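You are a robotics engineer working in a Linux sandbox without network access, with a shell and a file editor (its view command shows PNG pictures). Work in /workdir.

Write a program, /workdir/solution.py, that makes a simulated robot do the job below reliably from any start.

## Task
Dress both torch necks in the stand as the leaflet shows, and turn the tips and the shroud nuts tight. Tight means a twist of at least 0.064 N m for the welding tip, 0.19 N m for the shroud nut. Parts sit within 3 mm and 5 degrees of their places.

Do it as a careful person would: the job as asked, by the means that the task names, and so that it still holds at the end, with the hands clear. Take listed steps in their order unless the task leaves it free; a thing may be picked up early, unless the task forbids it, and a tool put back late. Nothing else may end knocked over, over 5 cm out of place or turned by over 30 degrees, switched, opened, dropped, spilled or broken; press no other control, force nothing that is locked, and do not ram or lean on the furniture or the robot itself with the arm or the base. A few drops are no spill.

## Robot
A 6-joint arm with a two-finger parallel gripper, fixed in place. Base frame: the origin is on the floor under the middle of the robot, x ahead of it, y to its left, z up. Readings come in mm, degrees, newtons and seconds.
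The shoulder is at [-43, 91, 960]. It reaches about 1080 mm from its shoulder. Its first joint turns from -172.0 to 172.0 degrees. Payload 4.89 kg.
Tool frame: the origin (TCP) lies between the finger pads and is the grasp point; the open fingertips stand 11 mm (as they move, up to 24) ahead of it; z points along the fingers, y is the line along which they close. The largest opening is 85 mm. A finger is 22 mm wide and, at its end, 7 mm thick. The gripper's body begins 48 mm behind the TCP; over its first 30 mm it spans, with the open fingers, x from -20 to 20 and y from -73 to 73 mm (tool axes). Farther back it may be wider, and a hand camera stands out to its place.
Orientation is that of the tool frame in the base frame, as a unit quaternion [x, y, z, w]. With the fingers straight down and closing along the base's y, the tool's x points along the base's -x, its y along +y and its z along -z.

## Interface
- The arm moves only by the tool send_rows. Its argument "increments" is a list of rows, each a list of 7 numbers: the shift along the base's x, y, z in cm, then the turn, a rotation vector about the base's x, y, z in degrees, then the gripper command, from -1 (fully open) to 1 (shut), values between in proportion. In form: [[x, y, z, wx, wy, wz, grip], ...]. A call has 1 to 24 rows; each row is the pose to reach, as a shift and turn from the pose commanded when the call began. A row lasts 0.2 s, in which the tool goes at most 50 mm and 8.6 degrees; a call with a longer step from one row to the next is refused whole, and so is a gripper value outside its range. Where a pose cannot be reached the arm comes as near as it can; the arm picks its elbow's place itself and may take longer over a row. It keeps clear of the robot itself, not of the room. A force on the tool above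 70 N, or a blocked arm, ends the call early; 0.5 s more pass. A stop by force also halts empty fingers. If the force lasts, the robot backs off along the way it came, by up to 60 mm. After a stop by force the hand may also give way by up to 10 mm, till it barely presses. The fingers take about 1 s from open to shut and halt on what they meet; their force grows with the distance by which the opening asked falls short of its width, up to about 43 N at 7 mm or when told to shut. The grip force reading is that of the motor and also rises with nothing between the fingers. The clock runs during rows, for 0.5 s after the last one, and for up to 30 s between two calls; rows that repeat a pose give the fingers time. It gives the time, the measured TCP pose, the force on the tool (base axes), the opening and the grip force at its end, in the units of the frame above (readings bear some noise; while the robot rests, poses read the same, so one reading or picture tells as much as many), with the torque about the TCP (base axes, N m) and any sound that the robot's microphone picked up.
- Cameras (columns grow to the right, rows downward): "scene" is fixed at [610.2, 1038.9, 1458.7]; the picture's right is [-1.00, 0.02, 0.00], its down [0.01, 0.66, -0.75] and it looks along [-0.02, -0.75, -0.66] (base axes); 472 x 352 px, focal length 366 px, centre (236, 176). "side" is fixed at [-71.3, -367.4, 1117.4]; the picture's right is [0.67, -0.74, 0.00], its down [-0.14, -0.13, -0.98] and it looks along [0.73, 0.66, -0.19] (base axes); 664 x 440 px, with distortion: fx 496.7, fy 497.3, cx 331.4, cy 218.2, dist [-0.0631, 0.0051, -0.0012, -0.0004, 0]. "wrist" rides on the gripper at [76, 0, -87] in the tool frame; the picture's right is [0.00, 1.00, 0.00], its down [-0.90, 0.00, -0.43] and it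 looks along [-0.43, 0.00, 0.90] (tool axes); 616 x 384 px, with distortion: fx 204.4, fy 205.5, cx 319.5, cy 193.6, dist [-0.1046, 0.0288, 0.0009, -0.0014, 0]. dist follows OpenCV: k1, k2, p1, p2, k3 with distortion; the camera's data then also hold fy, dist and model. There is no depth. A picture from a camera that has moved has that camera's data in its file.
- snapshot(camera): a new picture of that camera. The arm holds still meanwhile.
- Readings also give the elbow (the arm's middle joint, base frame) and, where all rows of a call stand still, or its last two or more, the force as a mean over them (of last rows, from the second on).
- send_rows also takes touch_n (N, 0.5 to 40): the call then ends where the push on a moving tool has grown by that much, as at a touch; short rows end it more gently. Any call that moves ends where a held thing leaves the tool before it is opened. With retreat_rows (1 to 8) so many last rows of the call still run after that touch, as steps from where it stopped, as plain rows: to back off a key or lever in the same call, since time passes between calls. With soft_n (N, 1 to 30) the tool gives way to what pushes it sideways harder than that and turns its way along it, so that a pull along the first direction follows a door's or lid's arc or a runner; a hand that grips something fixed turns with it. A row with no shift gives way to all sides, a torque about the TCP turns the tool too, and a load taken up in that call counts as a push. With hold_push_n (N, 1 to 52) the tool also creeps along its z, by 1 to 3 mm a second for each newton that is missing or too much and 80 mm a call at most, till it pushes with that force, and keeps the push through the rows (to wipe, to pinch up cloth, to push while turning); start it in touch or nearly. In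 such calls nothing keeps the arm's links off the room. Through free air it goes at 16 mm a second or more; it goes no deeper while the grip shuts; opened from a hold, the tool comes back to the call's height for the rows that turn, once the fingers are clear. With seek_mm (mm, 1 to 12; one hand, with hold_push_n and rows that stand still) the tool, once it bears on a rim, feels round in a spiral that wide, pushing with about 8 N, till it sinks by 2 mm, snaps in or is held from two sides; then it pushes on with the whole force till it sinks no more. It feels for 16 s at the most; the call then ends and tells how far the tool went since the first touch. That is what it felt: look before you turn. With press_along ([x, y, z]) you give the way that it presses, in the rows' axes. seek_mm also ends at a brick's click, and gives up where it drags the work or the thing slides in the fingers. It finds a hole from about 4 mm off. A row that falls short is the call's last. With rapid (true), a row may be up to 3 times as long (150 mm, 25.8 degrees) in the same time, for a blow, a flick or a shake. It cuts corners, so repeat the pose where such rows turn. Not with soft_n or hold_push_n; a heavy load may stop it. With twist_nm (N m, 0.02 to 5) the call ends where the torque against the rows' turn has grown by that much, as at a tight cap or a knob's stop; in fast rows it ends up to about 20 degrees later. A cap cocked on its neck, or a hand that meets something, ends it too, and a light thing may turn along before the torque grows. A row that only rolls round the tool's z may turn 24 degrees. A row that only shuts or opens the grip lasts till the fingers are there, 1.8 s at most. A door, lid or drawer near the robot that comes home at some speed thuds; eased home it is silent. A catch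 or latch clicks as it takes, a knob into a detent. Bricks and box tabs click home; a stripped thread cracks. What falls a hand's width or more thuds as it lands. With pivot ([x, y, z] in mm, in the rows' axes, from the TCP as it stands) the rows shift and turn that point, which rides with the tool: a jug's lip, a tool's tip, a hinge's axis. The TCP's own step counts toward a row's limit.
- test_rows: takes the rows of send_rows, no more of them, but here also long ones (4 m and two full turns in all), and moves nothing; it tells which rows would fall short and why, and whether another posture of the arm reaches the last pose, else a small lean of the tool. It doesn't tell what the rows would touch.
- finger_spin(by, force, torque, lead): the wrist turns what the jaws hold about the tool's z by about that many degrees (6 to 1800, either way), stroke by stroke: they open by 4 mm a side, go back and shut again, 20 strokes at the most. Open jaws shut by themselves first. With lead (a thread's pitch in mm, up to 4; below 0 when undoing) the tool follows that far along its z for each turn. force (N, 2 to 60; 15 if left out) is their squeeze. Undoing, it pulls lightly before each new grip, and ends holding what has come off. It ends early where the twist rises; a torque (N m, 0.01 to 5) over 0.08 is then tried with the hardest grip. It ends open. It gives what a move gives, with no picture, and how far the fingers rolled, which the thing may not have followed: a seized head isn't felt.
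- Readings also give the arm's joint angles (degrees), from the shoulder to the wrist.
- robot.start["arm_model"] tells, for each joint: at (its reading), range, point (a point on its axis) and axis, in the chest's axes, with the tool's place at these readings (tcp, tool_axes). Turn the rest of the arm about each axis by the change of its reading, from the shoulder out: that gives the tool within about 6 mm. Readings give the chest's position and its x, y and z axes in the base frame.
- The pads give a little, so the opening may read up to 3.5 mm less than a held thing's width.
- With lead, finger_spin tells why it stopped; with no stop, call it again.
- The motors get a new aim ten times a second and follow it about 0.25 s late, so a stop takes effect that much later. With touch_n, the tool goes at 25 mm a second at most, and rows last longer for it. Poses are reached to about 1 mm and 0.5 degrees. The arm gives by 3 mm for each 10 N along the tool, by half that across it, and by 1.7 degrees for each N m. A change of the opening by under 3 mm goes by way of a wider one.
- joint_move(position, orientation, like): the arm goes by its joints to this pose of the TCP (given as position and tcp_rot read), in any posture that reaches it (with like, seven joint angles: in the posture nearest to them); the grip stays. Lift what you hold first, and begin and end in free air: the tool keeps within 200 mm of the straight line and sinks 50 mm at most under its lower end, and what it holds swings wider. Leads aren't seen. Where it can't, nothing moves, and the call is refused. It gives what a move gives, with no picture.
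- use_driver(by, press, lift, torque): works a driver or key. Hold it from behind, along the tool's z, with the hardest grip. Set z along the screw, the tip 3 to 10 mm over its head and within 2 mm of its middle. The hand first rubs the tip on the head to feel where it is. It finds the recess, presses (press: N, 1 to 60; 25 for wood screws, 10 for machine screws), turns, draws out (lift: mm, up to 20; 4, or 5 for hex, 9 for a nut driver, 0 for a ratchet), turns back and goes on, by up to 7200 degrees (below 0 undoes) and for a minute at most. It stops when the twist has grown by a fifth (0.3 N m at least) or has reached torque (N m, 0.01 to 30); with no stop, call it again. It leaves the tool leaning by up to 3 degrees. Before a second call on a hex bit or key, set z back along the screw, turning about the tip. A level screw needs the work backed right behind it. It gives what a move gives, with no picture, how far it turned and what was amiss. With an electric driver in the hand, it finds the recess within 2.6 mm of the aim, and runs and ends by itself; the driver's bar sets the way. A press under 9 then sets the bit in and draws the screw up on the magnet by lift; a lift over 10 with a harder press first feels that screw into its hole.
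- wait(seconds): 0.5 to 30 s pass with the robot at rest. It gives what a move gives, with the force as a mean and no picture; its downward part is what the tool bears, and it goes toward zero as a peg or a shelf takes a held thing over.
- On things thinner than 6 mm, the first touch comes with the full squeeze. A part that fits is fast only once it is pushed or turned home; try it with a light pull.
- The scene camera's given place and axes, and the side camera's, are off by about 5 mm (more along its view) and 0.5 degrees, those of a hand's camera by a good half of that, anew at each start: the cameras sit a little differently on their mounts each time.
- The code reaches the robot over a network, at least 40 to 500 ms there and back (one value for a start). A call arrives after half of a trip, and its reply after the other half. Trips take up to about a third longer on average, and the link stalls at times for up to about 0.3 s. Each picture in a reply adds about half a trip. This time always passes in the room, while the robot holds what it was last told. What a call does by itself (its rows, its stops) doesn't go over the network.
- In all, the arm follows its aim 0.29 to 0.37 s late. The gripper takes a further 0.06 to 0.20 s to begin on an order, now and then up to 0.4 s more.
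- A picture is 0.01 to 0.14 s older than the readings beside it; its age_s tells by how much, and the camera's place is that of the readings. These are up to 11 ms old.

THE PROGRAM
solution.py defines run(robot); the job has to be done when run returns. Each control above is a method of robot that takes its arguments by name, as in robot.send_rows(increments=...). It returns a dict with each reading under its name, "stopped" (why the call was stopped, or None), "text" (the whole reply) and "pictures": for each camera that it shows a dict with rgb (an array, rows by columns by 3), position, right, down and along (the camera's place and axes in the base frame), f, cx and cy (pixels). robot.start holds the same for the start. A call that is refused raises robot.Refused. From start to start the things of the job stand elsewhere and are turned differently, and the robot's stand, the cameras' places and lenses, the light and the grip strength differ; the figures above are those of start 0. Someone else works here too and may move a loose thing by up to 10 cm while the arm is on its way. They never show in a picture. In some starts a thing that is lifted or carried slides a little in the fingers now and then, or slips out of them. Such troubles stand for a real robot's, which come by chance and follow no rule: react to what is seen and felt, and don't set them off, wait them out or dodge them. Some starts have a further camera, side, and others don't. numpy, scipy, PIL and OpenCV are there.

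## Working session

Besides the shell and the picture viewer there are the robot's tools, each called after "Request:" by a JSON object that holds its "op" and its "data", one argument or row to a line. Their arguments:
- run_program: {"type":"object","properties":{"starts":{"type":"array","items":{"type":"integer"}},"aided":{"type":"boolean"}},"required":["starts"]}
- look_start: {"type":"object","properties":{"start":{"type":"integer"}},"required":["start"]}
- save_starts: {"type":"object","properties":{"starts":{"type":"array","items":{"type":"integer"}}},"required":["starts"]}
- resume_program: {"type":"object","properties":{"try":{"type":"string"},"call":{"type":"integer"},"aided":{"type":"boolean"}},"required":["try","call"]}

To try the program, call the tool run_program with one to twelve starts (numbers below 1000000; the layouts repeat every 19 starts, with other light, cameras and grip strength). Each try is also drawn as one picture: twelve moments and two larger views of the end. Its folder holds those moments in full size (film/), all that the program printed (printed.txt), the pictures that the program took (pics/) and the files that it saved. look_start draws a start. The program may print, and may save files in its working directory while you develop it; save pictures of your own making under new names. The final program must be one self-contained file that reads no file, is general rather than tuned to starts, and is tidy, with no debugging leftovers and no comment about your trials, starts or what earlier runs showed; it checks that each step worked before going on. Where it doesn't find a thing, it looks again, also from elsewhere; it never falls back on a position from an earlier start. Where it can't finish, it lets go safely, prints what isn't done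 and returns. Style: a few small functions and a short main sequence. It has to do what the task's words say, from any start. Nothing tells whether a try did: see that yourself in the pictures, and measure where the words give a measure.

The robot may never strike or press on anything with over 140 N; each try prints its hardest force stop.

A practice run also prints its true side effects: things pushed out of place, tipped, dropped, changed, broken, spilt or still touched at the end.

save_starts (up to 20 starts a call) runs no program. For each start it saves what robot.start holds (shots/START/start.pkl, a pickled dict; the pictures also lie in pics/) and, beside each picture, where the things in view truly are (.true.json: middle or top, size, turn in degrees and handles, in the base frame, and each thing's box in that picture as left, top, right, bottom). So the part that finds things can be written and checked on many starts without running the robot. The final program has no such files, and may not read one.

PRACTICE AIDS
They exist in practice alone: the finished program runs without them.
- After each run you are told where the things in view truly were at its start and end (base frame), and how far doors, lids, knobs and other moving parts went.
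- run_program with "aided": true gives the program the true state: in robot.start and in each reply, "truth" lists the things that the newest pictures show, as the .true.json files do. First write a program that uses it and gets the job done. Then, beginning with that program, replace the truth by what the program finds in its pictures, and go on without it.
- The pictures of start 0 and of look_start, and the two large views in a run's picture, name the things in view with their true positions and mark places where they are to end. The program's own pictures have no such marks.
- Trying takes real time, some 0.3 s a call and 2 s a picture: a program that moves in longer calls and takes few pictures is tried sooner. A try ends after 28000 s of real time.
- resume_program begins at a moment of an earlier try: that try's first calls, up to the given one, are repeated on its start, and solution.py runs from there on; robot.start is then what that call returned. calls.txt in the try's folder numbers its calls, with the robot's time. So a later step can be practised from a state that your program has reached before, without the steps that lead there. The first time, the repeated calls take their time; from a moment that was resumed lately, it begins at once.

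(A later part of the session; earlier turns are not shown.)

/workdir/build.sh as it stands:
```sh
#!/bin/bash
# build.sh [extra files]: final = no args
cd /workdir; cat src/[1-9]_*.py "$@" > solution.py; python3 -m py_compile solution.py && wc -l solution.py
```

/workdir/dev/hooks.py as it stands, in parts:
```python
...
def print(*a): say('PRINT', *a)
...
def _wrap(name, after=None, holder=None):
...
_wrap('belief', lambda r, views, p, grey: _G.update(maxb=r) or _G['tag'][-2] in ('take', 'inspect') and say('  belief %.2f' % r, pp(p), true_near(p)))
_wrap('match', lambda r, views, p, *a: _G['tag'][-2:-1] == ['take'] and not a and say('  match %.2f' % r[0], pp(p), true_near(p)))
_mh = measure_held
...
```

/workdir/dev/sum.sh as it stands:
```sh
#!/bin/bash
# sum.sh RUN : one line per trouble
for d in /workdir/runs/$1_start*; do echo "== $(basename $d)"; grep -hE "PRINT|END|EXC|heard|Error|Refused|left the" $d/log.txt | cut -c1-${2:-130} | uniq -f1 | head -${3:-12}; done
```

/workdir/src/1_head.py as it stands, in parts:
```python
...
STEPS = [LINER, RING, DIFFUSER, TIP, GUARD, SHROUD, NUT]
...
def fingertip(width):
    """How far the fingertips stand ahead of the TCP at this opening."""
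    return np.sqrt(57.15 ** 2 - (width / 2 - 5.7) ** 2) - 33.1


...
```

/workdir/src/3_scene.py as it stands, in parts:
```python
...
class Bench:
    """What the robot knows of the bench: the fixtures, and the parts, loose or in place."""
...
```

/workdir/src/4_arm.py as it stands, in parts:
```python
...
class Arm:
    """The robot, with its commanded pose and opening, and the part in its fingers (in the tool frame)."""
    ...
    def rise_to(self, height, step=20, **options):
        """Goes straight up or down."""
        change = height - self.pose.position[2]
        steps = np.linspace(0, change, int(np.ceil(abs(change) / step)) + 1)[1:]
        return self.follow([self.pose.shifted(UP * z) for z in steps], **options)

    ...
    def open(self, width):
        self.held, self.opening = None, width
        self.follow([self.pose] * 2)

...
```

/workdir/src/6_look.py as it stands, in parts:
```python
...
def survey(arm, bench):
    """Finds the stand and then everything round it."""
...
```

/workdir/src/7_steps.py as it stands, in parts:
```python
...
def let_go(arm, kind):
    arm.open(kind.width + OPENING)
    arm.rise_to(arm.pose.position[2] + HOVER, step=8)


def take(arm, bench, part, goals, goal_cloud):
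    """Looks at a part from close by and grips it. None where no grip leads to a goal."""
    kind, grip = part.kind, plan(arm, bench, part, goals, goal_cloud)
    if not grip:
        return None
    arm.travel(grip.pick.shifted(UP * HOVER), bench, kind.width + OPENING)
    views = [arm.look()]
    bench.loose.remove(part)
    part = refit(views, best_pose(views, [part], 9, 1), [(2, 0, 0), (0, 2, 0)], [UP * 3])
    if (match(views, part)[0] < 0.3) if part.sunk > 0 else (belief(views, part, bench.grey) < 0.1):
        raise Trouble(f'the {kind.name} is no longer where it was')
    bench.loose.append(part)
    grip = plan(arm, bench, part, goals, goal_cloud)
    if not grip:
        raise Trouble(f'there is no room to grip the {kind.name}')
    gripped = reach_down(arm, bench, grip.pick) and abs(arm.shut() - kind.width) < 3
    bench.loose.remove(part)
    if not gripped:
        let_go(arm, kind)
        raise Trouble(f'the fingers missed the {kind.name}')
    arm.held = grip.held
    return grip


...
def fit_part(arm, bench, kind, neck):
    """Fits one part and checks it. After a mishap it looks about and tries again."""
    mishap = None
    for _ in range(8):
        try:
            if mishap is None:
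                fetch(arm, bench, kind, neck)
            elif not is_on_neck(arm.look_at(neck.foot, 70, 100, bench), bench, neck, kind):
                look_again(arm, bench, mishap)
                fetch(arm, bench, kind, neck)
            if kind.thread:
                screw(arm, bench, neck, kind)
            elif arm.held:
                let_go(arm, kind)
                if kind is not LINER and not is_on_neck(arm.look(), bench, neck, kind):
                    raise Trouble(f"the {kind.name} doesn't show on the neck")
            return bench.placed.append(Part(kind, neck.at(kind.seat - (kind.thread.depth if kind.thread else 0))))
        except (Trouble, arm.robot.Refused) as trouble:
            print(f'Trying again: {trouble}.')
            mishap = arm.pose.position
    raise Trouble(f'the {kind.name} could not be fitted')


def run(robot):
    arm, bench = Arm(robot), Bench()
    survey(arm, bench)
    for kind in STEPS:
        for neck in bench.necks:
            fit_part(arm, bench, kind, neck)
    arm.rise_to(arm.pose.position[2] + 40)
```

Request:
{"op": "run_program", "data": {
  "starts": [40,44,63,50,53,54,55,56],
  "aided": true
}}

```text
start 40: the program ran to its end; ended at 170 s after 67 calls; force stops 0; side effects: tn liner0 is still touched; picture: runs/019_start40/film.png
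truly, at the start (base frame, mm): insulator ring middle [502.0, 624.0, 747.0], turned 33.0 degrees; gas diffuser middle [823.0, 322.0, 750.0], turned 72.0 degrees; spatter guard middle [545.0, 354.0, 747.0], turned -63.0 degrees; gas shroud middle [630.0, 154.0, 776.0], turned 93.0 degrees; insulator ring middle [636.0, 569.0, 747.0], turned 140.0 degrees; gas diffuser middle [493.0, 379.0, 750.0], turned 27.0 degrees; spatter guard middle [792.0, 617.0, 747.0], turned 2.0 degrees; gas shroud middle [785.0, 43.0, 776.0], turned -113.0 degrees; welding tip middle [715.0, 94.0, 802.0], turned 2.0 degrees; shroud nut middle [771.0, 265.0, 748.0], turned -88.0 degrees; welding tip middle [717.0, 49.0, 802.0], turned 2.0 degrees; shroud nut middle [527.0, 228.0, 748.0], turned -137.0 degrees
truly, at the end (base frame, mm): neck liner middle [671.0, 410.0, 916.0], turned -72.0 degrees; insulator ring middle [502.0, 624.0, 747.0], turned 33.0 degrees; gas diffuser middle [823.0, 322.0, 750.0], turned 72.0 degrees; spatter guard middle [545.0, 354.0, 747.0], turned -63.0 degrees; gas shroud middle [630.0, 154.0, 776.0], turned 93.0 degrees; insulator ring middle [636.0, 569.0, 747.0], turned 140.0 degrees; gas diffuser middle [493.0, 379.0, 750.0], turned 27.0 degrees; spatter guard middle [792.0, 617.0, 747.0], turned 2.0 degrees; gas shroud middle [785.0, 43.0, 776.0], turned -113.0 degrees; welding tip middle [715.0, 94.0, 802.0], turned 2.0 degrees; shroud nut middle [771.0, 265.0, 748.0], turned -88.0 degrees; welding tip middle [717.0, 49.0, 802.0], turned 2.0 degrees; shroud nut middle [527.0, 228.0, 748.0], turned -137.0 degrees; leaflet middle [967.0, 288.0, 873.0], turned -90.0 degrees; tip holder middle [714.0, 116.0, 764.0], turned -88.0 degrees

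start 44: the program ran to its end; ended at 160 s after 64 calls; force stops 0; side effects: tn liner0 is still touched; picture: runs/019_start44/film.png
truly, at the start (base frame, mm): neck liner middle [817.0, 127.0, 772.0], turned -98.0 degrees; insulator ring middle [755.0, 402.0, 747.0], turned -114.0 degrees; gas diffuser middle [547.0, 274.0, 750.0], turned -152.0 degrees; spatter guard middle [598.0, 244.0, 747.0], turned 41.0 degrees; gas shroud middle [610.0, -153.0, 776.0], turned -51.0 degrees; insulator ring middle [756.0, 473.0, 747.0], turned -69.0 degrees; gas diffuser middle [582.0, 533.0, 750.0], turned 38.0 degrees; spatter guard middle [539.0, 410.0, 747.0], turned -175.0 degrees; gas shroud middle [626.0, -1.0, 776.0], turned 52.0 degrees; welding tip middle [804.0, 38.0, 802.0], turned -8.0 degrees; shroud nut middle [917.0, -52.0, 748.0], turned 73.0 degrees; welding tip middle [798.0, -7.0, 802.0], turned -8.0 degrees; shroud nut middle [786.0, 331.0, 748.0], turned -116.0 degrees
truly, at the end (base frame, mm): neck liner middle [720.0, 309.0, 917.0], turned -84.0 degrees; insulator ring middle [755.0, 402.0, 747.0], turned -114.0 degrees; gas diffuser middle [547.0, 274.0, 750.0], turned -152.0 degrees; spatter guard middle [598.0, 244.0, 747.0], turned 41.0 degrees; gas shroud middle [610.0, -153.0, 776.0], turned -51.0 degrees; insulator ring middle [756.0, 473.0, 747.0], turned -69.0 degrees; gas diffuser middle [582.0, 533.0, 750.0], turned 38.0 degrees; spatter guard middle [539.0, 410.0, 747.0], turned -175.0 degrees; gas shroud middle [626.0, -1.0, 776.0], turned 52.0 degrees; welding tip middle [804.0, 38.0, 802.0], turned -8.0 degrees; shroud nut middle [917.0, -52.0, 748.0], turned 73.0 degrees; welding tip middle [798.0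, -7.0, 802.0], turned -8.0 degrees; shroud nut middle [786.0, 331.0, 748.0], turned -116.0 degrees; leaflet middle [996.0, 231.0, 873.0], turned -90.0 degrees; tip holder middle [808.0, 60.0, 764.0], turned -98.0 degrees

start 63: the program ran to its end; ended at 190 s after 65 calls; force stops 0; side effects: tn liner0 is still touched; picture: runs/019_start63/film.png
truly, at the start (base frame, mm): insulator ring middle [755.0, 402.0, 747.0], turned -114.0 degrees; gas diffuser middle [547.0, 274.0, 750.0], turned -152.0 degrees; spatter guard middle [598.0, 244.0, 747.0], turned 41.0 degrees; gas shroud middle [610.0, -153.0, 776.0], turned -51.0 degrees; insulator ring middle [756.0, 473.0, 747.0], turned -69.0 degrees; gas diffuser middle [582.0, 533.0, 750.0], turned 38.0 degrees; spatter guard middle [539.0, 410.0, 747.0], turned -175.0 degrees; gas shroud middle [626.0, -1.0, 776.0], turned 52.0 degrees; welding tip middle [804.0, 38.0, 802.0], turned -8.0 degrees; shroud nut middle [917.0, -52.0, 748.0], turned 73.0 degrees; welding tip middle [798.0, -7.0, 802.0], turned -8.0 degrees; shroud nut middle [786.0, 331.0, 748.0], turned -116.0 degrees; tip holder middle [808.0, 60.0, 764.0], turned -98.0 degrees
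truly, at the end (base frame, mm): neck liner middle [721.0, 309.0, 916.0], turned -84.0 degrees; insulator ring middle [755.0, 402.0, 747.0], turned -114.0 degrees; gas diffuser middle [547.0, 274.0, 750.0], turned -152.0 degrees; spatter guard middle [598.0, 244.0, 747.0], turned 41.0 degrees; gas shroud middle [610.0, -153.0, 776.0], turned -51.0 degrees; insulator ring middle [756.0, 473.0, 747.0], turned -69.0 degrees; gas diffuser middle [582.0, 533.0, 750.0], turned 38.0 degrees; spatter guard middle [539.0, 410.0, 747.0], turned -175.0 degrees; gas shroud middle [626.0, -1.0, 776.0], turned 52.0 degrees; welding tip middle [804.0, 37.0, 802.0], turned -8.0 degrees; shroud nut middle [917.0, -52.0, 748.0], turned 73.0 degrees; welding tip middle [798.0, -7.0, 802.0], turned -8.0 degrees; shroud nut middle [786.0, 331.0, 748.0], turned -116.0 degrees; leaflet middle [996.0, 231.0, 873.0], turned -90.0 degrees; tip holder middle [807.0, 60.0, 764.0], turned -98.0 degrees

start 50: the program ran to its end; ended at 161 s after 64 calls; force stops 0; side effects: tn liner0 is still touched; picture: runs/019_start50/film.png
truly, at the start (base frame, mm): neck liner middle [830.0, 186.0, 772.0], turned -108.0 degrees; insulator ring middle [591.0, 409.0, 747.0], turned 146.0 degrees; gas diffuser middle [862.0, 295.0, 750.0], turned 64.0 degrees; spatter guard middle [798.0, 364.0, 747.0], turned -101.0 degrees; gas shroud middle [584.0, 124.0, 776.0], turned 45.0 degrees; neck liner middle [816.0, 143.0, 772.0], turned -108.0 degrees; insulator ring middle [556.0, 477.0, 747.0], turned 59.0 degrees; gas diffuser middle [804.0, 646.0, 750.0], turned 43.0 degrees; spatter guard middle [649.0, 435.0, 747.0], turned 33.0 degrees; gas shroud middle [604.0,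 -46.0, 776.0], turned 138.0 degrees; welding tip middle [802.0, 100.0, 802.0], turned -18.0 degrees; shroud nut middle [697.0, 87.0, 748.0], turned -165.0 degrees; welding tip middle [788.0, 57.0, 802.0], turned -18.0 degrees; shroud nut middle [654.0, 286.0, 748.0], turned -12.0 degrees
truly, at the end (base frame, mm): neck liner middle [721.0, 361.0, 916.0], turned -93.0 degrees; insulator ring middle [591.0, 409.0, 747.0], turned 146.0 degrees; gas diffuser middle [862.0, 295.0, 750.0], turned 64.0 degrees; spatter guard middle [798.0, 364.0, 747.0], turned -101.0 degrees; gas shroud middle [584.0, 124.0, 776.0], turned 45.0 degrees; insulator ring middle [556.0, 477.0, 747.0], turned 59.0 degrees; gas diffuser middle [804.0, 646.0, 750.0], turned 43.0 degrees; spatter guard middle [649.0, 435.0, 747.0], turned 33.0 degrees; gas shroud middle [604.0, -46.0, 776.0], turned 138.0 degrees; welding tip middle [802.0, 100.0, 802.0], turned -18.0 degrees; shroud nut middle [697.0, 87.0, 748.0], turned -165.0 degrees; welding tip middle [788.0, 57.0, 802.0], turned -18.0 degrees; shroud nut middle [654.0, 286.0, 748.0], turned -12.0 degrees; leaflet middle [997.0, 368.0, 873.0], turned -92.0 degrees; tip holder middle [809.0, 122.0, 764.0], turned -108.0 degrees

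start 53: the program ran to its end; ended at 186 s after 67 calls; force stops 0; side effects: tn liner0 is still touched; picture: runs/019_start53/film.png
truly, at the start (base frame, mm): neck liner middle [759.0, 58.0, 772.0], turned -74.0 degrees; insulator ring middle [803.0, 419.0, 747.0], turned 28.0 degrees; gas diffuser middle [674.0, 460.0, 750.0], turned 165.0 degrees; spatter guard middle [804.0, 629.0, 747.0], turned 141.0 degrees; gas shroud middle [576.0, 265.0, 776.0], turned -15.0 degrees; insulator ring middle [624.0, 482.0, 747.0], turned 139.0 degrees; gas diffuser middle [576.0, 363.0, 750.0], turned 2.0 degrees; spatter guard middle [831.0, 271.0, 747.0], turned 130.0 degrees; gas shroud middle [862.0, -115.0, 776.0], turned -105.0 degrees; welding tip middle [784.0, -28.0, 802.0], turned 16.0 degrees; shroud nut middle [634.0, 182.0, 748.0], turned 37.0 degrees; welding tip middle [797.0, -71.0, 802.0], turned 16.0 degrees; shroud nut middle [831.0, 332.0, 748.0], turned -176.0 degrees
truly, at the end (base frame, mm): neck liner middle [720.0, 360.0, 917.0], turned -44.0 degrees; insulator ring middle [803.0, 419.0, 747.0], turned 28.0 degrees; gas diffuser middle [674.0, 460.0, 750.0], turned 165.0 degrees; spatter guard middle [804.0, 629.0, 747.0], turned 141.0 degrees; gas shroud middle [576.0, 265.0, 776.0], turned -15.0 degrees; insulator ring middle [624.0, 482.0, 747.0], turned 139.0 degrees; gas diffuser middle [576.0, 363.0, 750.0], turned 2.0 degrees; spatter guard middle [831.0, 271.0, 747.0], turned 130.0 degrees; gas shroud middle [862.0, -115.0, 776.0], turned -105.0 degrees; welding tip middle [784.0, -28.0, 802.0], turned 16.0 degrees; shroud nut middle [634.0, 182.0, 748.0], turned 37.0 degrees; welding tip middle [797.0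, -71.0, 802.0], turned 16.0 degrees; shroud nut middle [831.0, 332.0, 748.0], turned -176.0 degrees; leaflet middle [994.0, 359.0, 873.0], turned -86.0 degrees; tip holder middle [778.0, -7.0, 764.0], turned -74.0 degrees

start 54: the program ran to its end; ended at 179 s after 65 calls; force stops 0; side effects: tn liner0 is still touched; picture: runs/019_start54/film.png
truly, at the start (base frame, mm): neck liner middle [715.0, 107.0, 772.0], turned -73.0 degrees; insulator ring middle [793.0, 361.0, 747.0], turned 140.0 degrees; gas diffuser middle [725.0, 473.0, 750.0], turned -3.0 degrees; spatter guard middle [504.0, 290.0, 747.0], turned 54.0 degrees; gas shroud middle [725.0, 173.0, 776.0], turned 17.0 degrees; insulator ring middle [660.0, 562.0, 747.0], turned 118.0 degrees; gas diffuser middle [748.0, 301.0, 750.0], turned 77.0 degrees; spatter guard middle [700.0, 653.0, 747.0], turned -77.0 degrees; gas shroud middle [558.0, -130.0, 776.0], turned -28.0 degrees; welding tip middle [742.0, 21.0, 802.0], turned 17.0 degrees; shroud nut middle [512.0, 111.0, 748.0], turned -149.0 degrees; welding tip middle [755.0, -22.0, 802.0], turned 17.0 degrees; shroud nut middle [592.0, 247.0, 748.0], turned -68.0 degrees; tip holder middle [735.0, 43.0, 764.0], turned -73.0 degrees
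truly, at the end (base frame, mm): neck liner middle [670.0, 360.0, 916.0], turned -58.0 degrees; insulator ring middle [793.0, 361.0, 747.0], turned 140.0 degrees; gas diffuser middle [725.0, 473.0, 750.0], turned -3.0 degrees; spatter guard middle [504.0, 290.0, 747.0], turned 54.0 degrees; gas shroud middle [725.0, 173.0, 776.0], turned 17.0 degrees; insulator ring middle [660.0, 562.0, 747.0], turned 118.0 degrees; gas diffuser middle [748.0, 301.0, 750.0], turned 77.0 degrees; spatter guard middle [700.0, 653.0, 747.0], turned -77.0 degrees; gas shroud middle [558.0, -130.0, 776.0], turned -28.0 degrees; welding tip middle [742.0, 21.0, 802.0], turned 17.0 degrees; shroud nut middle [512.0, 111.0, 748.0], turned -149.0 degrees; welding tip middle [755.0, -22.0, 802.0], turned 17.0 degrees; shroud nut middle [592.0, 247.0, 748.0], turned -68.0 degrees; leaflet middle [955.0, 363.0, 873.0], turned -93.0 degrees; tip holder middle [735.0, 42.0, 764.0], turned -73.0 degrees

start 55: the program ran to its end; ended at 162 s after 65 calls; force stops 0; side effects: tn liner0 is still touched; picture: runs/019_start55/film.png
truly, at the start (base frame, mm): neck liner middle [672.0, -493.0, 772.0], turned -157.0 degrees; insulator ring middle [810.0, -203.0, 747.0], turned -70.0 degrees; gas diffuser middle [721.0, -269.0, 750.0], turned 164.0 degrees; spatter guard middle [1052.0, -163.0, 747.0], turned 158.0 degrees; gas shroud middle [546.0, -381.0, 776.0], turned -28.0 degrees; neck liner middle [631.0, -510.0, 772.0], turned -157.0 degrees; insulator ring middle [837.0, -461.0, 747.0], turned 55.0 degrees; gas diffuser middle [924.0, -231.0, 750.0], turned 1.0 degrees; spatter guard middle [943.0, -368.0, 747.0], turned -137.0 degrees; gas shroud middle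 [633.0, -281.0, 776.0], turned 114.0 degrees; welding tip middle [589.0, -528.0, 802.0], turned -67.0 degrees; shroud nut middle [459.0, -596.0, 748.0], turned -47.0 degrees; welding tip middle [548.0, -545.0, 802.0], turned -67.0 degrees; shroud nut middle [615.0, -650.0, 748.0], turned 140.0 degrees
truly, at the end (base frame, mm): neck liner middle [834.0, -326.0, 917.0], turned -142.0 degrees; insulator ring middle [810.0, -203.0, 747.0], turned -70.0 degrees; gas diffuser middle [721.0, -269.0, 750.0], turned 164.0 degrees; spatter guard middle [1052.0, -163.0, 747.0], turned 158.0 degrees; gas shroud middle [546.0, -381.0, 776.0], turned -28.0 degrees; insulator ring middle [837.0, -461.0, 747.0], turned 55.0 degrees; gas diffuser middle [924.0, -231.0, 750.0], turned 1.0 degrees; spatter guard middle [943.0, -368.0, 747.0], turned -137.0 degrees; gas shroud middle [633.0, -281.0, 776.0], turned 114.0 degrees; welding tip middle [589.0, -528.0, 802.0], turned -67.0 degrees; shroud nut middle [459.0, -596.0, 748.0], turned -47.0 degrees; welding tip middle [548.0, -545.0, 802.0], turned -67.0 degrees; shroud nut middle [615.0, -650.0, 748.0], turned 140.0 degrees; leaflet middle [976.0, -548.0, 873.0], turned -136.0 degrees; tip holder middle [610.0, -519.0, 764.0], turned -157.0 degrees

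start 56: the program ran to its end; ended at 179 s after 66 calls; force stops 0; side effects: tn liner0 is still touched; picture: runs/019_start56/film.png
truly, at the start (base frame, mm): insulator ring middle [608.0, 295.0, 747.0], turned 53.0 degrees; gas diffuser middle [704.0, 485.0, 750.0], turned -103.0 degrees; spatter guard middle [618.0, 458.0, 747.0], turned 31.0 degrees; gas shroud middle [662.0, 83.0, 776.0], turned -93.0 degrees; insulator ring middle [552.0, 407.0, 747.0], turned 166.0 degrees; gas diffuser middle [748.0, 462.0, 750.0], turned -165.0 degrees; spatter guard middle [810.0, 87.0, 747.0], turned -52.0 degrees; gas shroud middle [695.0, -57.0, 776.0], turned 52.0 degrees; welding tip middle [778.0, -58.0, 802.0], turned 7.0 degrees; shroud nut middle [603.0, -100.0, 748.0], turned -173.0 degrees; welding tip middle [784.0, -103.0, 802.0], turned 7.0 degrees; shroud nut middle [553.0, -19.0, 748.0], turned 16.0 degrees; tip holder middle [775.0, -36.0, 764.0], turned -83.0 degrees
truly, at the end (base frame, mm): neck liner middle [721.0, 309.0, 916.0], turned -54.0 degrees; insulator ring middle [608.0, 295.0, 747.0], turned 53.0 degrees; gas diffuser middle [704.0, 485.0, 750.0], turned -103.0 degrees; spatter guard middle [618.0, 458.0, 747.0], turned 31.0 degrees; gas shroud middle [662.0, 83.0, 776.0], turned -93.0 degrees; insulator ring middle [552.0, 407.0, 747.0], turned 166.0 degrees; gas diffuser middle [748.0, 462.0, 750.0], turned -165.0 degrees; gas shroud middle [695.0, -57.0, 776.0], turned 52.0 degrees; welding tip middle [778.0, -59.0, 802.0], turned 7.0 degrees; shroud nut middle [603.0, -100.0, 748.0], turned -173.0 degrees; welding tip middle [784.0, -103.0, 802.0], turned 7.0 degrees; shroud nut middle [553.0,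 -19.0, 748.0], turned 16.0 degrees; leaflet middle [974.0, 294.0, 873.0], turned -89.0 degrees; tip holder middle [775.0, -36.0, 764.0], turned -83.0 degrees
```

```bash
cd /workdir; tail -20 runs/019_start40/log.txt
```

```text
  File "solution.py", line 1066, in fetch
    return insert(arm, bench, neck, grip)
  File "solution.py", line 1132, in w
    r = f(*a, **k)
  File "solution.py", line 1001, in insert
    measure_held(arm)
    ~~~~~~~~~~~~^^^^^
  File "solution.py", line 1132, in w
    r = f(*a, **k)
  File "solution.py", line 1168, in measure_held
    h = arm.held; _mh(arm); say('  held', (arm.held.foot - h.foot).round(1), true_near(h.carried(arm.measured)))
                  ~~~^^^^^
  File "solution.py", line 972, in measure_held
    scores = np.array([match([view], part.moved(-UP * slide), step=0.8, way=UP)[0] for slide in slides])
                       ~~~~~^^^^^^^^^^^^^^^^^^^^^^^^^^^^^^^^^^^^^^^^^^^^^^^^^^^
  File "solution.py", line 1133, in w
    if after: after(r, *a, **k)
              ~~~~~^^^^^^^^^^^^
TypeError: <lambda>() got an unexpected keyword argument 'step'
```

```bash
cd /workdir; python3 - <<'E'
import re
p='dev/hooks.py'; s=open(p).read()
s=s.replace("_wrap('match', lambda r, views, p, *a: _G","_wrap('match', lambda r, views, p, *a, **k: _G")
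open(p,'w').write(s)
p='src/7_steps.py'; s=open(p).read()
s=s.replace('''def take(arm, bench, part, goals, goal_cloud):''','''def set_down(arm, bench):
    """Lowers the held part where it is, till it touches something, and lets go."""
    kind, arm.held = arm.held.kind, None
    arm.rise_to(bench.height + fingertip(kind.width), step=5, touch_n=5)
    let_go(arm, kind)


def take(arm, bench, part, goals, goal_cloud):''')
s=s.replace('''            mishap = arm.pose.position
    raise''','''            mishap = arm.pose.position
            if arm.held:
                set_down(arm, bench)
    raise''')
s=s[:s.index('def run(robot):')]+'''def run(robot):
    arm, bench = Arm(robot), Bench()
    try:
        survey(arm, bench)
        for kind in STEPS:
            for neck in bench.necks:
                fit_part(arm, bench, kind, neck)
        print('Both necks are dressed, and their tips and nuts are tight.')
    except (Trouble, robot.Refused) as trouble:
        undone = [kind.name for kind in STEPS for _ in range(2)][len(bench.placed):]
        print(f'Giving up: {trouble}. Not fitted: {", ".join(undone)}.')
    arm.rise_to(arm.pose.position[2] + 40)


'''
open(p,'w').write(s)
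E
./build.sh dev/hooks.py
```

```text
1197 solution.py
```

Request:
{"op": "run_program", "data": {
  "starts": [40,44,63,50,53,54,55,56],
  "aided": true
}}

```text
start 40: the program ran to its end; ended at 1718 s after 539 calls; force stops 0; side effects: none; picture: runs/020_start40/film.png
truly, at the start (base frame, mm): insulator ring middle [502.0, 624.0, 747.0], turned 33.0 degrees; gas diffuser middle [823.0, 322.0, 750.0], turned 72.0 degrees; spatter guard middle [545.0, 354.0, 747.0], turned -63.0 degrees; gas shroud middle [630.0, 154.0, 776.0], turned 93.0 degrees; insulator ring middle [636.0, 569.0, 747.0], turned 140.0 degrees; gas diffuser middle [493.0, 379.0, 750.0], turned 27.0 degrees; spatter guard middle [792.0, 617.0, 747.0], turned 2.0 degrees; gas shroud middle [785.0, 43.0, 776.0], turned -113.0 degrees; welding tip middle [715.0, 94.0, 802.0], turned 2.0 degrees; shroud nut middle [771.0, 265.0, 748.0], turned -88.0 degrees; welding tip middle [717.0, 49.0, 802.0], turned 2.0 degrees; shroud nut middle [527.0, 228.0, 748.0], turned -137.0 degrees
truly, at the end (base frame, mm): neck liner middle [703.0, 294.0, 755.0], turned 0.0 degrees; insulator ring middle [502.0, 624.0, 747.0], turned 33.0 degrees; gas diffuser middle [823.0, 322.0, 750.0], turned 72.0 degrees; spatter guard middle [545.0, 354.0, 747.0], turned -63.0 degrees; gas shroud middle [630.0, 154.0, 776.0], turned 93.0 degrees; neck liner middle [670.0, 410.0, 840.0], turned -64.0 degrees; insulator ring middle [636.0, 569.0, 747.0], turned 140.0 degrees; gas diffuser middle [493.0, 379.0, 750.0], turned 27.0 degrees; spatter guard middle [792.0, 617.0, 747.0], turned 2.0 degrees; gas shroud middle [785.0, 43.0, 776.0], turned -113.0 degrees; welding tip middle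 [715.0, 94.0, 802.0], turned 2.0 degrees; shroud nut middle [771.0, 265.0, 748.0], turned -88.0 degrees; welding tip middle [717.0, 49.0, 802.0], turned 2.0 degrees; shroud nut middle [527.0, 228.0, 748.0], turned -137.0 degrees; tip holder middle [715.0, 116.0, 764.0], turned -88.0 degrees; leaflet middle [967.0, 288.0, 873.0], turned -90.0 degrees

start 44: the program ran to its end; ended at 1449 s after 552 calls; force stops 0; side effects: none; picture: runs/020_start44/film.png
truly, at the start (base frame, mm): neck liner middle [817.0, 127.0, 772.0], turned -98.0 degrees; insulator ring middle [755.0, 402.0, 747.0], turned -114.0 degrees; gas diffuser middle [547.0, 274.0, 750.0], turned -152.0 degrees; spatter guard middle [598.0, 244.0, 747.0], turned 41.0 degrees; gas shroud middle [610.0, -153.0, 776.0], turned -51.0 degrees; insulator ring middle [756.0, 473.0, 747.0], turned -69.0 degrees; gas diffuser middle [582.0, 533.0, 750.0], turned 38.0 degrees; spatter guard middle [539.0, 410.0, 747.0], turned -175.0 degrees; gas shroud middle [626.0, -1.0, 776.0], turned 52.0 degrees; welding tip middle [804.0, 38.0, 802.0], turned -8.0 degrees; shroud nut middle [917.0, -52.0, 748.0], turned 73.0 degrees; welding tip middle [798.0, -7.0, 802.0], turned -8.0 degrees; shroud nut middle [786.0, 331.0, 748.0], turned -116.0 degrees
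truly, at the end (base frame, mm): insulator ring middle [720.0, 310.0, 847.0], turned -115.0 degrees; gas diffuser middle [720.0, 310.0, 864.0], turned -152.0 degrees; spatter guard middle [720.0, 310.0, 881.0], turned 37.0 degrees; gas shroud middle [720.0, 190.0, 876.0], turned 141.0 degrees; insulator ring middle [720.0, 190.0, 847.0], turned -65.0 degrees; gas diffuser middle [720.0, 190.0, 864.0], turned 10.0 degrees; spatter guard middle [720.0, 190.0, 881.0], turned 156.0 degrees; gas shroud middle [720.0, 310.0, 876.0], turned 43.0 degrees; welding tip middle [720.0, 310.0, 890.0], turned 15.0 degrees; shroud nut middle [720.0, 190.0, 841.0], turned -176.0 degrees; welding tip middle [720.0, 190.0, 890.0], turned 15.0 degrees; shroud nut middle [720.0, 310.0, 841.0], turned -111.0 degrees; tip holder middle [807.0, 60.0, 764.0], turned -98.0 degrees; leaflet middle [996.0, 231.0, 873.0], turned -90.0 degrees

start 63: the program ran to its end; ended at 1787 s after 612 calls; force stops 0; side effects: none; picture: runs/020_start63/film.png
truly, at the start (base frame, mm): insulator ring middle [755.0, 402.0, 747.0], turned -114.0 degrees; gas diffuser middle [547.0, 274.0, 750.0], turned -152.0 degrees; spatter guard middle [598.0, 244.0, 747.0], turned 41.0 degrees; gas shroud middle [610.0, -153.0, 776.0], turned -51.0 degrees; insulator ring middle [756.0, 473.0, 747.0], turned -69.0 degrees; gas diffuser middle [582.0, 533.0, 750.0], turned 38.0 degrees; spatter guard middle [539.0, 410.0, 747.0], turned -175.0 degrees; gas shroud middle [626.0, -1.0, 776.0], turned 52.0 degrees; welding tip middle [804.0, 38.0, 802.0], turned -8.0 degrees; shroud nut middle [917.0, -52.0, 748.0], turned 73.0 degrees; welding tip middle [798.0, -7.0, 802.0], turned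 -8.0 degrees; shroud nut middle [786.0, 331.0, 748.0], turned -116.0 degrees; tip holder middle [808.0, 60.0, 764.0], turned -98.0 degrees
truly, at the end (base frame, mm): insulator ring middle [720.0, 310.0, 847.0], turned -118.0 degrees; gas diffuser middle [720.0, 310.0, 864.0], turned -156.0 degrees; spatter guard middle [720.0, 310.0, 881.0], turned 36.0 degrees; gas shroud middle [720.0, 190.0, 876.0], turned -119.0 degrees; insulator ring middle [720.0, 190.0, 847.0], turned -83.0 degrees; gas diffuser middle [720.0, 190.0, 864.0], turned 8.0 degrees; spatter guard middle [719.0, 190.0, 881.0], turned 155.0 degrees; gas shroud middle [720.0, 310.0, 876.0], turned 44.0 degrees; welding tip middle [720.0, 310.0, 890.0], turned 15.0 degrees; shroud nut middle [720.0, 190.0, 841.0], turned -160.0 degrees; welding tip middle [720.0, 190.0, 890.0], turned 15.0 degrees; shroud nut middle [720.0, 310.0, 841.0], turned -108.0 degrees; tip holder middle [807.0, 59.0, 764.0], turned -98.0 degrees; leaflet middle [996.0, 231.0, 873.0], turned -90.0 degrees

start 50: the program ran to its end; ended at 1391 s after 524 calls; force stops 0; side effects: none; picture: runs/020_start50/film.png
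truly, at the start (base frame, mm): neck liner middle [830.0, 186.0, 772.0], turned -108.0 degrees; insulator ring middle [591.0, 409.0, 747.0], turned 146.0 degrees; gas diffuser middle [862.0, 295.0, 750.0], turned 64.0 degrees; spatter guard middle [798.0, 364.0, 747.0], turned -101.0 degrees; gas shroud middle [584.0, 124.0, 776.0], turned 45.0 degrees; neck liner middle [816.0, 143.0, 772.0], turned -108.0 degrees; insulator ring middle [556.0, 477.0, 747.0], turned 59.0 degrees; gas diffuser middle [804.0, 646.0, 750.0], turned 43.0 degrees; spatter guard middle [649.0, 435.0, 747.0], turned 33.0 degrees; gas shroud middle [604.0, -46.0, 776.0], turned 138.0 degrees; welding tip middle [802.0, 100.0, 802.0], turned -18.0 degrees; shroud nut middle [697.0, 87.0, 748.0], turned -165.0 degrees; welding tip middle [788.0, 57.0, 802.0], turned -18.0 degrees; shroud nut middle [654.0, 286.0, 748.0], turned -12.0 degrees
truly, at the end (base frame, mm): neck liner middle [720.0, 360.0, 840.0], turned -91.0 degrees; insulator ring middle [720.0, 360.0, 847.0], turned 143.0 degrees; gas diffuser middle [720.0, 360.0, 864.0], turned 61.0 degrees; spatter guard middle [720.0, 360.0, 881.0], turned -101.0 degrees; gas shroud middle [720.0, 360.0, 876.0], turned 37.0 degrees; insulator ring middle [720.0, 240.0, 847.0], turned 29.0 degrees; gas diffuser middle [720.0, 240.0, 864.0], turned 13.0 degrees; spatter guard middle [720.0, 240.0, 881.0], turned 17.0 degrees; gas shroud middle [720.0, 240.0, 876.0], turned 71.0 degrees; welding tip middle [720.0, 360.0, 890.0], turned 0.0 degrees; shroud nut middle [720.0, 240.0, 841.0], turned -62.0 degrees; welding tip middle [720.0, 240.0, 890.0], turned 0.0 degrees; shroud nut middle [720.0, 360.0, 841.0], turned -132.0 degrees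; tip holder middle [809.0, 122.0, 764.0], turned -108.0 degrees; leaflet middle [997.0, 368.0, 873.0], turned -92.0 degrees

start 53: the program ran to its end; ended at 1374 s after 515 calls; force stops 0; side effects: none; picture: runs/020_start53/film.png
truly, at the start (base frame, mm): neck liner middle [759.0, 58.0, 772.0], turned -74.0 degrees; insulator ring middle [803.0, 419.0, 747.0], turned 28.0 degrees; gas diffuser middle [674.0, 460.0, 750.0], turned 165.0 degrees; spatter guard middle [804.0, 629.0, 747.0], turned 141.0 degrees; gas shroud middle [576.0, 265.0, 776.0], turned -15.0 degrees; insulator ring middle [624.0, 482.0, 747.0], turned 139.0 degrees; gas diffuser middle [576.0, 363.0, 750.0], turned 2.0 degrees; spatter guard middle [831.0, 271.0, 747.0], turned 130.0 degrees; gas shroud middle [862.0, -115.0, 776.0], turned -105.0 degrees; welding tip middle [784.0, -28.0, 802.0], turned 16.0 degrees; shroud nut middle [634.0, 182.0, 748.0], turned 37.0 degrees; welding tip middle [797.0, -71.0, 802.0], turned 16.0 degrees; shroud nut middle [831.0, 332.0, 748.0], turned -176.0 degrees
truly, at the end (base frame, mm): neck liner middle [720.0, 360.0, 840.0], turned -65.0 degrees; insulator ring middle [720.0, 360.0, 847.0], turned 30.0 degrees; gas diffuser middle [720.0, 360.0, 864.0], turned 150.0 degrees; spatter guard middle [720.0, 240.0, 881.0], turned 109.0 degrees; gas shroud middle [720.0, 360.0, 876.0], turned -95.0 degrees; insulator ring middle [720.0, 240.0, 847.0], turned 124.0 degrees; gas diffuser middle [720.0, 240.0, 864.0], turned -16.0 degrees; spatter guard middle [720.0, 360.0, 881.0], turned 145.0 degrees; gas shroud middle [720.0, 240.0, 876.0], turned 163.0 degrees; welding tip middle [720.0, 360.0, 890.0],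 turned 45.0 degrees; shroud nut middle [720.0, 240.0, 841.0], turned -150.0 degrees; welding tip middle [720.0, 240.0, 890.0], turned 45.0 degrees; shroud nut middle [720.0, 360.0, 841.0], turned 41.0 degrees; tip holder middle [778.0, -6.0, 764.0], turned -74.0 degrees; leaflet middle [994.0, 359.0, 873.0], turned -86.0 degrees

start 54: the program ran to its end; ended at 1478 s after 520 calls; force stops 0; side effects: none; picture: runs/020_start54/film.png
truly, at the start (base frame, mm): neck liner middle [715.0, 107.0, 772.0], turned -73.0 degrees; insulator ring middle [793.0, 361.0, 747.0], turned 140.0 degrees; gas diffuser middle [725.0, 473.0, 750.0], turned -3.0 degrees; spatter guard middle [504.0, 290.0, 747.0], turned 54.0 degrees; gas shroud middle [725.0, 173.0, 776.0], turned 17.0 degrees; insulator ring middle [660.0, 562.0, 747.0], turned 118.0 degrees; gas diffuser middle [748.0, 301.0, 750.0], turned 77.0 degrees; spatter guard middle [700.0, 653.0, 747.0], turned -77.0 degrees; gas shroud middle [558.0, -130.0, 776.0], turned -28.0 degrees; welding tip middle [742.0, 21.0, 802.0], turned 17.0 degrees; shroud nut middle [512.0, 111.0, 748.0], turned -149.0 degrees; welding tip middle [755.0, -22.0, 802.0], turned 17.0 degrees; shroud nut middle [592.0, 247.0, 748.0], turned -68.0 degrees; tip holder middle [735.0, 43.0, 764.0], turned -73.0 degrees
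truly, at the end (base frame, mm): insulator ring middle [670.0, 360.0, 847.0], turned 139.0 degrees; gas diffuser middle [670.0, 240.0, 864.0], turned -17.0 degrees; spatter guard middle [670.0, 360.0, 881.0], turned 55.0 degrees; gas shroud middle [670.0, 360.0, 876.0], turned 31.0 degrees; insulator ring middle [670.0, 240.0, 847.0], turned 89.0 degrees; gas diffuser middle [670.0, 360.0, 864.0], turned 78.0 degrees; spatter guard middle [670.0, 240.0, 881.0], turned -106.0 degrees; gas shroud middle [670.0, 240.0, 876.0], turned 16.0 degrees; welding tip middle [670.0, 360.0, 890.0], turned 46.0 degrees; shroud nut middle [670.0, 240.0, 841.0], turned -52.0 degrees; welding tip middle [670.0, 240.0, 890.0], turned 44.0 degrees; shroud nut middle [670.0, 360.0, 841.0], turned 24.0 degrees; tip holder middle [735.0, 42.0, 764.0], turned -73.0 degrees; leaflet middle [955.0, 363.0, 873.0], turned -93.0 degrees

start 55: the program ran to its end; ended at 1355 s after 523 calls; force stops 0; side effects: none; picture: runs/020_start55/film.png
truly, at the start (base frame, mm): neck liner middle [672.0, -493.0, 772.0], turned -157.0 degrees; insulator ring middle [810.0, -203.0, 747.0], turned -70.0 degrees; gas diffuser middle [721.0, -269.0, 750.0], turned 164.0 degrees; spatter guard middle [1052.0, -163.0, 747.0], turned 158.0 degrees; gas shroud middle [546.0, -381.0, 776.0], turned -28.0 degrees; neck liner middle [631.0, -510.0, 772.0], turned -157.0 degrees; insulator ring middle [837.0, -461.0, 747.0], turned 55.0 degrees; gas diffuser middle [924.0, -231.0, 750.0], turned 1.0 degrees; spatter guard middle [943.0, -368.0, 747.0], turned -137.0 degrees; gas shroud middle [633.0, -281.0, 776.0], turned 114.0 degrees; welding tip middle [589.0, -528.0, 802.0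], turned -67.0 degrees; shroud nut middle [459.0, -596.0, 748.0], turned -47.0 degrees; welding tip middle [548.0, -545.0, 802.0], turned -67.0 degrees; shroud nut middle [615.0, -650.0, 748.0], turned 140.0 degrees
truly, at the end (base frame, mm): neck liner middle [835.0, -325.0, 840.0], turned -123.0 degrees; insulator ring middle [835.0, -325.0, 847.0], turned -71.0 degrees; gas diffuser middle [834.0, -325.0, 864.0], turned 165.0 degrees; spatter guard middle [750.0, -410.0, 881.0], turned 129.0 degrees; gas shroud middle [750.0, -410.0, 876.0], turned -45.0 degrees; insulator ring middle [750.0, -410.0, 847.0], turned 54.0 degrees; gas diffuser middle [750.0, -410.0, 864.0], turned 75.0 degrees; spatter guard middle [834.0, -325.0, 881.0], turned -144.0 degrees; gas shroud middle [835.0, -325.0, 876.0], turned 29.0 degrees; welding tip middle [835.0, -325.0, 890.0], turned -45.0 degrees; shroud nut middle [750.0, -410.0, 841.0], turned 81.0 degrees; welding tip middle [750.0, -410.0, 890.0], turned -46.0 degrees; shroud nut middle [835.0, -325.0, 841.0], turned 7.0 degrees; tip holder middle [610.0, -519.0, 764.0], turned -157.0 degrees; leaflet middle [976.0, -548.0, 873.0], turned -136.0 degrees

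start 56: the program ran to its end; ended at 1407 s after 538 calls; force stops 0; side effects: none; picture: runs/020_start56/film.png
truly, at the start (base frame, mm): insulator ring middle [608.0, 295.0, 747.0], turned 53.0 degrees; gas diffuser middle [704.0, 485.0, 750.0], turned -103.0 degrees; spatter guard middle [618.0, 458.0, 747.0], turned 31.0 degrees; gas shroud middle [662.0, 83.0, 776.0], turned -93.0 degrees; insulator ring middle [552.0, 407.0, 747.0], turned 166.0 degrees; gas diffuser middle [748.0, 462.0, 750.0], turned -165.0 degrees; spatter guard middle [810.0, 87.0, 747.0], turned -52.0 degrees; gas shroud middle [695.0, -57.0, 776.0], turned 52.0 degrees; welding tip middle [778.0, -58.0, 802.0], turned 7.0 degrees; shroud nut middle [603.0, -100.0, 748.0], turned -173.0 degrees; welding tip middle [784.0, -103.0, 802.0], turned 7.0 degrees; shroud nut middle [553.0, -19.0, 748.0], turned 16.0 degrees; tip holder middle [775.0, -36.0, 764.0], turned -83.0 degrees
truly, at the end (base frame, mm): insulator ring middle [720.0, 310.0, 847.0], turned 54.0 degrees; gas diffuser middle [720.0, 190.0, 864.0], turned -135.0 degrees; spatter guard middle [720.0, 310.0, 881.0], turned 14.0 degrees; gas shroud middle [720.0, 310.0, 876.0], turned -172.0 degrees; insulator ring middle [720.0, 190.0, 847.0], turned 135.0 degrees; gas diffuser middle [720.0, 310.0, 864.0], turned 179.0 degrees; gas shroud middle [720.0, 190.0, 876.0], turned -48.0 degrees; welding tip middle [720.0, 310.0, 890.0], turned 45.0 degrees; shroud nut middle [720.0, 190.0, 841.0], turned -57.0 degrees; welding tip middle [720.0, 190.0, 890.0], turned 29.0 degrees; shroud nut middle [720.0, 310.0, 841.0], turned -158.0 degrees; leaflet middle [974.0, 294.0, 873.0], turned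 -89.0 degrees; tip holder middle [775.0, -36.0, 764.0], turned -83.0 degrees
```

```bash
cd /workdir; dev/sum.sh 020; grep -n "" runs/020_start40/log.txt | cut -c1-190 | sed -n 8,60p
```

```text
== 020_start40
 162.0 PRINT Trying again: the neck liner slipped.
 706.1 PRINT Trying again: no neck liner is at hand.
1353.7 PRINT Trying again: there is no room to grip the neck liner.
1695.3 PRINT Giving up: the neck liner could not be fitted. Not fitted: neck liner, insulator ring, insulator ring, gas diffuser, 
1717.5 END real 2170
== 020_start44
 824.0 PRINT Trying again: the gas shroud slipped.
1448.0 PRINT Both necks are dressed, and their tips and nuts are tight.
1449.2 END real 1920
== 020_start50
 242.4 PRINT Trying again: the fingers missed the insulator ring.
1389.7 PRINT Both necks are dressed, and their tips and nuts are tight.
1390.9 END real 1767
== 020_start53
1372.5 PRINT Both necks are dressed, and their tips and nuts are tight.
1373.9 END real 1733
== 020_start54
1045.6 PRINT Trying again: the fingers missed the shroud nut.
1477.0 PRINT Both necks are dressed, and their tips and nuts are tight.
1478.3 END real 1837
== 020_start55
 362.9    REPLY insert/travel heard: thud|stopped in row 6: the held thing left the tool; the commanded pose is now the measured o
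 366.9 PRINT Trying again: the gas diffuser slipped.
1354.0 PRINT Both necks are dressed, and their tips and nuts are tight.
1355.1 END real 1739
== 020_start56
1406.1 PRINT Both necks are dressed, and their tips and nuts are tight.
1407.4 END real 1761
== 020_start63
 233.1 PRINT Trying again: the neck liner slipped.
1693.1 PRINT Trying again: it found no way there; nothing moved.
1785.7 PRINT Both necks are dressed, and their tips and nuts are tight.
1787.1 END real 2113
8: 170.2   on neck False
9: 198.6 search neck liner True [(0.38, [960.0, 6.0, 744.0], 0.0), (0.27, [677.0, 470.0, 744.0], 0.0), (0.18, [705.0, 282.0, 752.0], 0.0), (0.17, [756.0, 11.0, 744.0], 0.0)]
10: 243.9   belief 0.25 neck liner [702.6 294.1 754.6] ax [-0.12  0.99 -0.05] TRUE d=[-0.4  0.1 -0.4] tilt 88
11: 280.8   belief 0.00 neck liner [945.9   5.  746.8] ax [-0.87  0.48 -0.1 ] TRUE d=[ 231.9 -134.   -25.2] tilt 0
12: 319.1   belief 0.00 neck liner [664.1 468.8 745.2] ax [ 1.    0.   -0.02] TRUE d=[-38.9 174.8  -9.8] tilt 88
13: 368.2 search neck liner True [(0.2, [703.0, 283.0, 752.0], 0.0), (0.18, [639.0, 436.0, 787.0], 0.0), (0.16, [647.0, 269.0, 787.0], 0.0), (0.14, [726.0, 243.0, 744.0], 0.0)]
14: 428.1   belief 0.02 neck liner [641.4 278.2 777.5] ax [-0.01 -1.    0.03] TRUE d=[-61.6 -15.8  22.5] tilt 88
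15: 466.2   belief 0.12 neck liner [641.4 430.6 759.3] ax [-0.21  0.93 -0.29] TRUE d=[-61.6 136.6   4.3] tilt 88
16: 515.3 search neck liner True [(0.36, [876.0, 483.0, 744.0], 0.0), (0.29, [745.0, 457.0, 744.0], 0.0), (0.29, [745.0, 457.0, 744.0], 0.0), (0.19, [874.0, 96.0, 744.0], 0.0)]
17: 569.1   belief 0.00 neck liner [727.8 440.3 742.4] ax [ 0.01 -1.    0.02] TRUE d=[ 24.8 146.3 -12.6] tilt 88
18: 609.5   belief 0.00 neck liner [656.8 231.3 747.2] ax [-0.99 -0.03 -0.12] TRUE d=[-46.2 -62.7  -7.8] tilt 88
19: 646.1   belief 0.06 neck liner [692.5 413.  742.1] ax [-0.04 -1.    0.04] TRUE d=[-10.5 119.  -12.9] tilt 88
20: 646.1  plan lean 0 roll -120 -113
21: 665.5   match 0.64 neck liner [713.5 138.3 772.1] ax [0. 0. 1.] TRUE d=[-0.5 -0.7  0.1] tilt 0
22: 665.5  plan lean 0 roll -120 -113
23: 694.0   held [0. 0. 0.] TRUE d=[-0.1 -0.6  0.3] tilt 0
24: 697.2   entered [0. 0.] F [-0.07  0.16  0.13]
25: 702.2   lowered [669.5 410.2 901.7] F [-0.1  0.   0.2]
26: 706.1 ## neck liner real 924
27: 706.1 PRINT Trying again: no neck liner is at hand.
28: 727.1   on neck False
29: 754.6 search neck liner True [(0.34, [705.0, 8.0, 744.0], 0.0), (0.25, [504.0, 211.0, 744.0], 0.0), (0.14, [666.0, 273.0, 787.0], 0.0), (0.11, [705.0, 281.0, 752.0], 0.0)]
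30: 790.0   belief 0.08 neck liner [511.4 218.4 744.8] ax [ 0.31 -0.95  0.03] TRUE d=[-191.6  -75.6  -10.2] tilt 88
31: 822.3   belief 0.01 neck liner [697.8  16.9 743.2] ax [-0.4   0.92  0.04] 
32: 887.4 search neck liner True [(0.17, [639.0, 436.0, 787.0], 0.0), (0.16, [647.0, 268.0, 787.0], 0.0), (0.11, [232.0, 675.0, 744.0], 0.0), (0.11, [700.0, 304.0, 752.0], 0.0)]
33: 949.5   belief 0.08 neck liner [626.3 433.1 749.6] ax [0.04 1.   0.02] 
34: 989.9   belief 0.02 neck liner [641.5 278.5 777.4] ax [-0.01 -1.    0.06] TRUE d=[-61.5 -15.5  22.4] tilt 88
35:1043.2 search neck liner True [(0.4, [875.0, 483.0, 744.0], 0.0), (0.33, [728.0, 471.0, 744.0], 0.0), (0.28, [744.0, 456.0, 744.0], 0.0), (0.21, [873.0, 97.0, 744.0], 0.0)]
36:1100.3   belief 0.00 neck liner [718.  453.9 746.5] ax [0.02 0.98 0.19] TRUE d=[ 15.  159.9  -8.5] tilt 88
37:1130.2   belief 0.00 neck liner [727.3 441.4 742. ] ax [-0.01 -1.    0.03] TRUE d=[ 24.3 147.4 -13. ] tilt 88
38:1170.8   belief 0.00 neck liner [655.3 230.  748.5] ax [ 0.94 -0.17  0.3 ] TRUE d=[-47.7 -64.   -6.5] tilt 88
39:1170.8 PRINT Trying again: no neck liner is at hand.
40:1198.1   on neck False
41:1224.7 search neck liner True [(0.12, [667.0, 312.0, 787.0], 0.0), (0.11, [751.0, 251.0, 744.0], 0.0), (0.11, [698.0, 310.0, 752.0], 0.0), (0.05, [833.0, 339.0, 744.0], 0.0)]
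42:1292.7 search neck liner True [(0.33, [173.0, 713.0, 744.0], 0.0), (0.22, [704.0, 280.0, 752.0], 0.0), (0.17, [646.0, 268.0, 787.0], 0.0), (0.14, [638.0, 427.0, 787.0], 0.0)]
43:1353.7   belief 0.30 neck liner [702.2 293.6 751.5] ax [-0.12  0.99 -0.01] TRUE d=[-0.8 -0.4 -3.5] tilt 88
44:1353.7 add True neck liner [702.2 293.6 751.5] ax [-0.12  0.99 -0.01] TRUE d=[-0.8 -0.4 -3.5] tilt 88
45:1353.7  plan NONE neck liner [702.2 293.6 751.5] ax [-0.12  0.99 -0.01]
46:1353.7  plan NONE neck liner [702.2 293.6 751.5] ax [-0.12  0.99 -0.01]
47:1353.7 PRINT Trying again: there is no room to grip the neck liner.
48:1395.0   on neck False
49:1423.5  plan NONE neck liner [702.2 293.6 751.5] ax [-0.12  0.99 -0.01]
50:1423.5  plan NONE neck liner [702.2 293.6 751.5] ax [-0.12  0.99 -0.01]
51:1423.5 PRINT Trying again: there is no room to grip the neck liner.
52:1463.4   on neck False
53:1491.8  plan NONE neck liner [702.2 293.6 751.5] ax [-0.12  0.99 -0.01]
54:1491.8  plan NONE neck liner [702.2 293.6 751.5] ax [-0.12  0.99 -0.01]
55:1491.8 PRINT Trying again: there is no room to grip the neck liner.
56:1531.8   on neck False
57:1560.0  plan NONE neck liner [702.2 293.6 751.5] ax [-0.12  0.99 -0.01]
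58:1560.0  plan NONE neck liner [702.2 293.6 751.5] ax [-0.12  0.99 -0.01]
59:1560.0 PRINT Trying again: there is no room to grip the neck liner.
60:1600.0   on neck False
```

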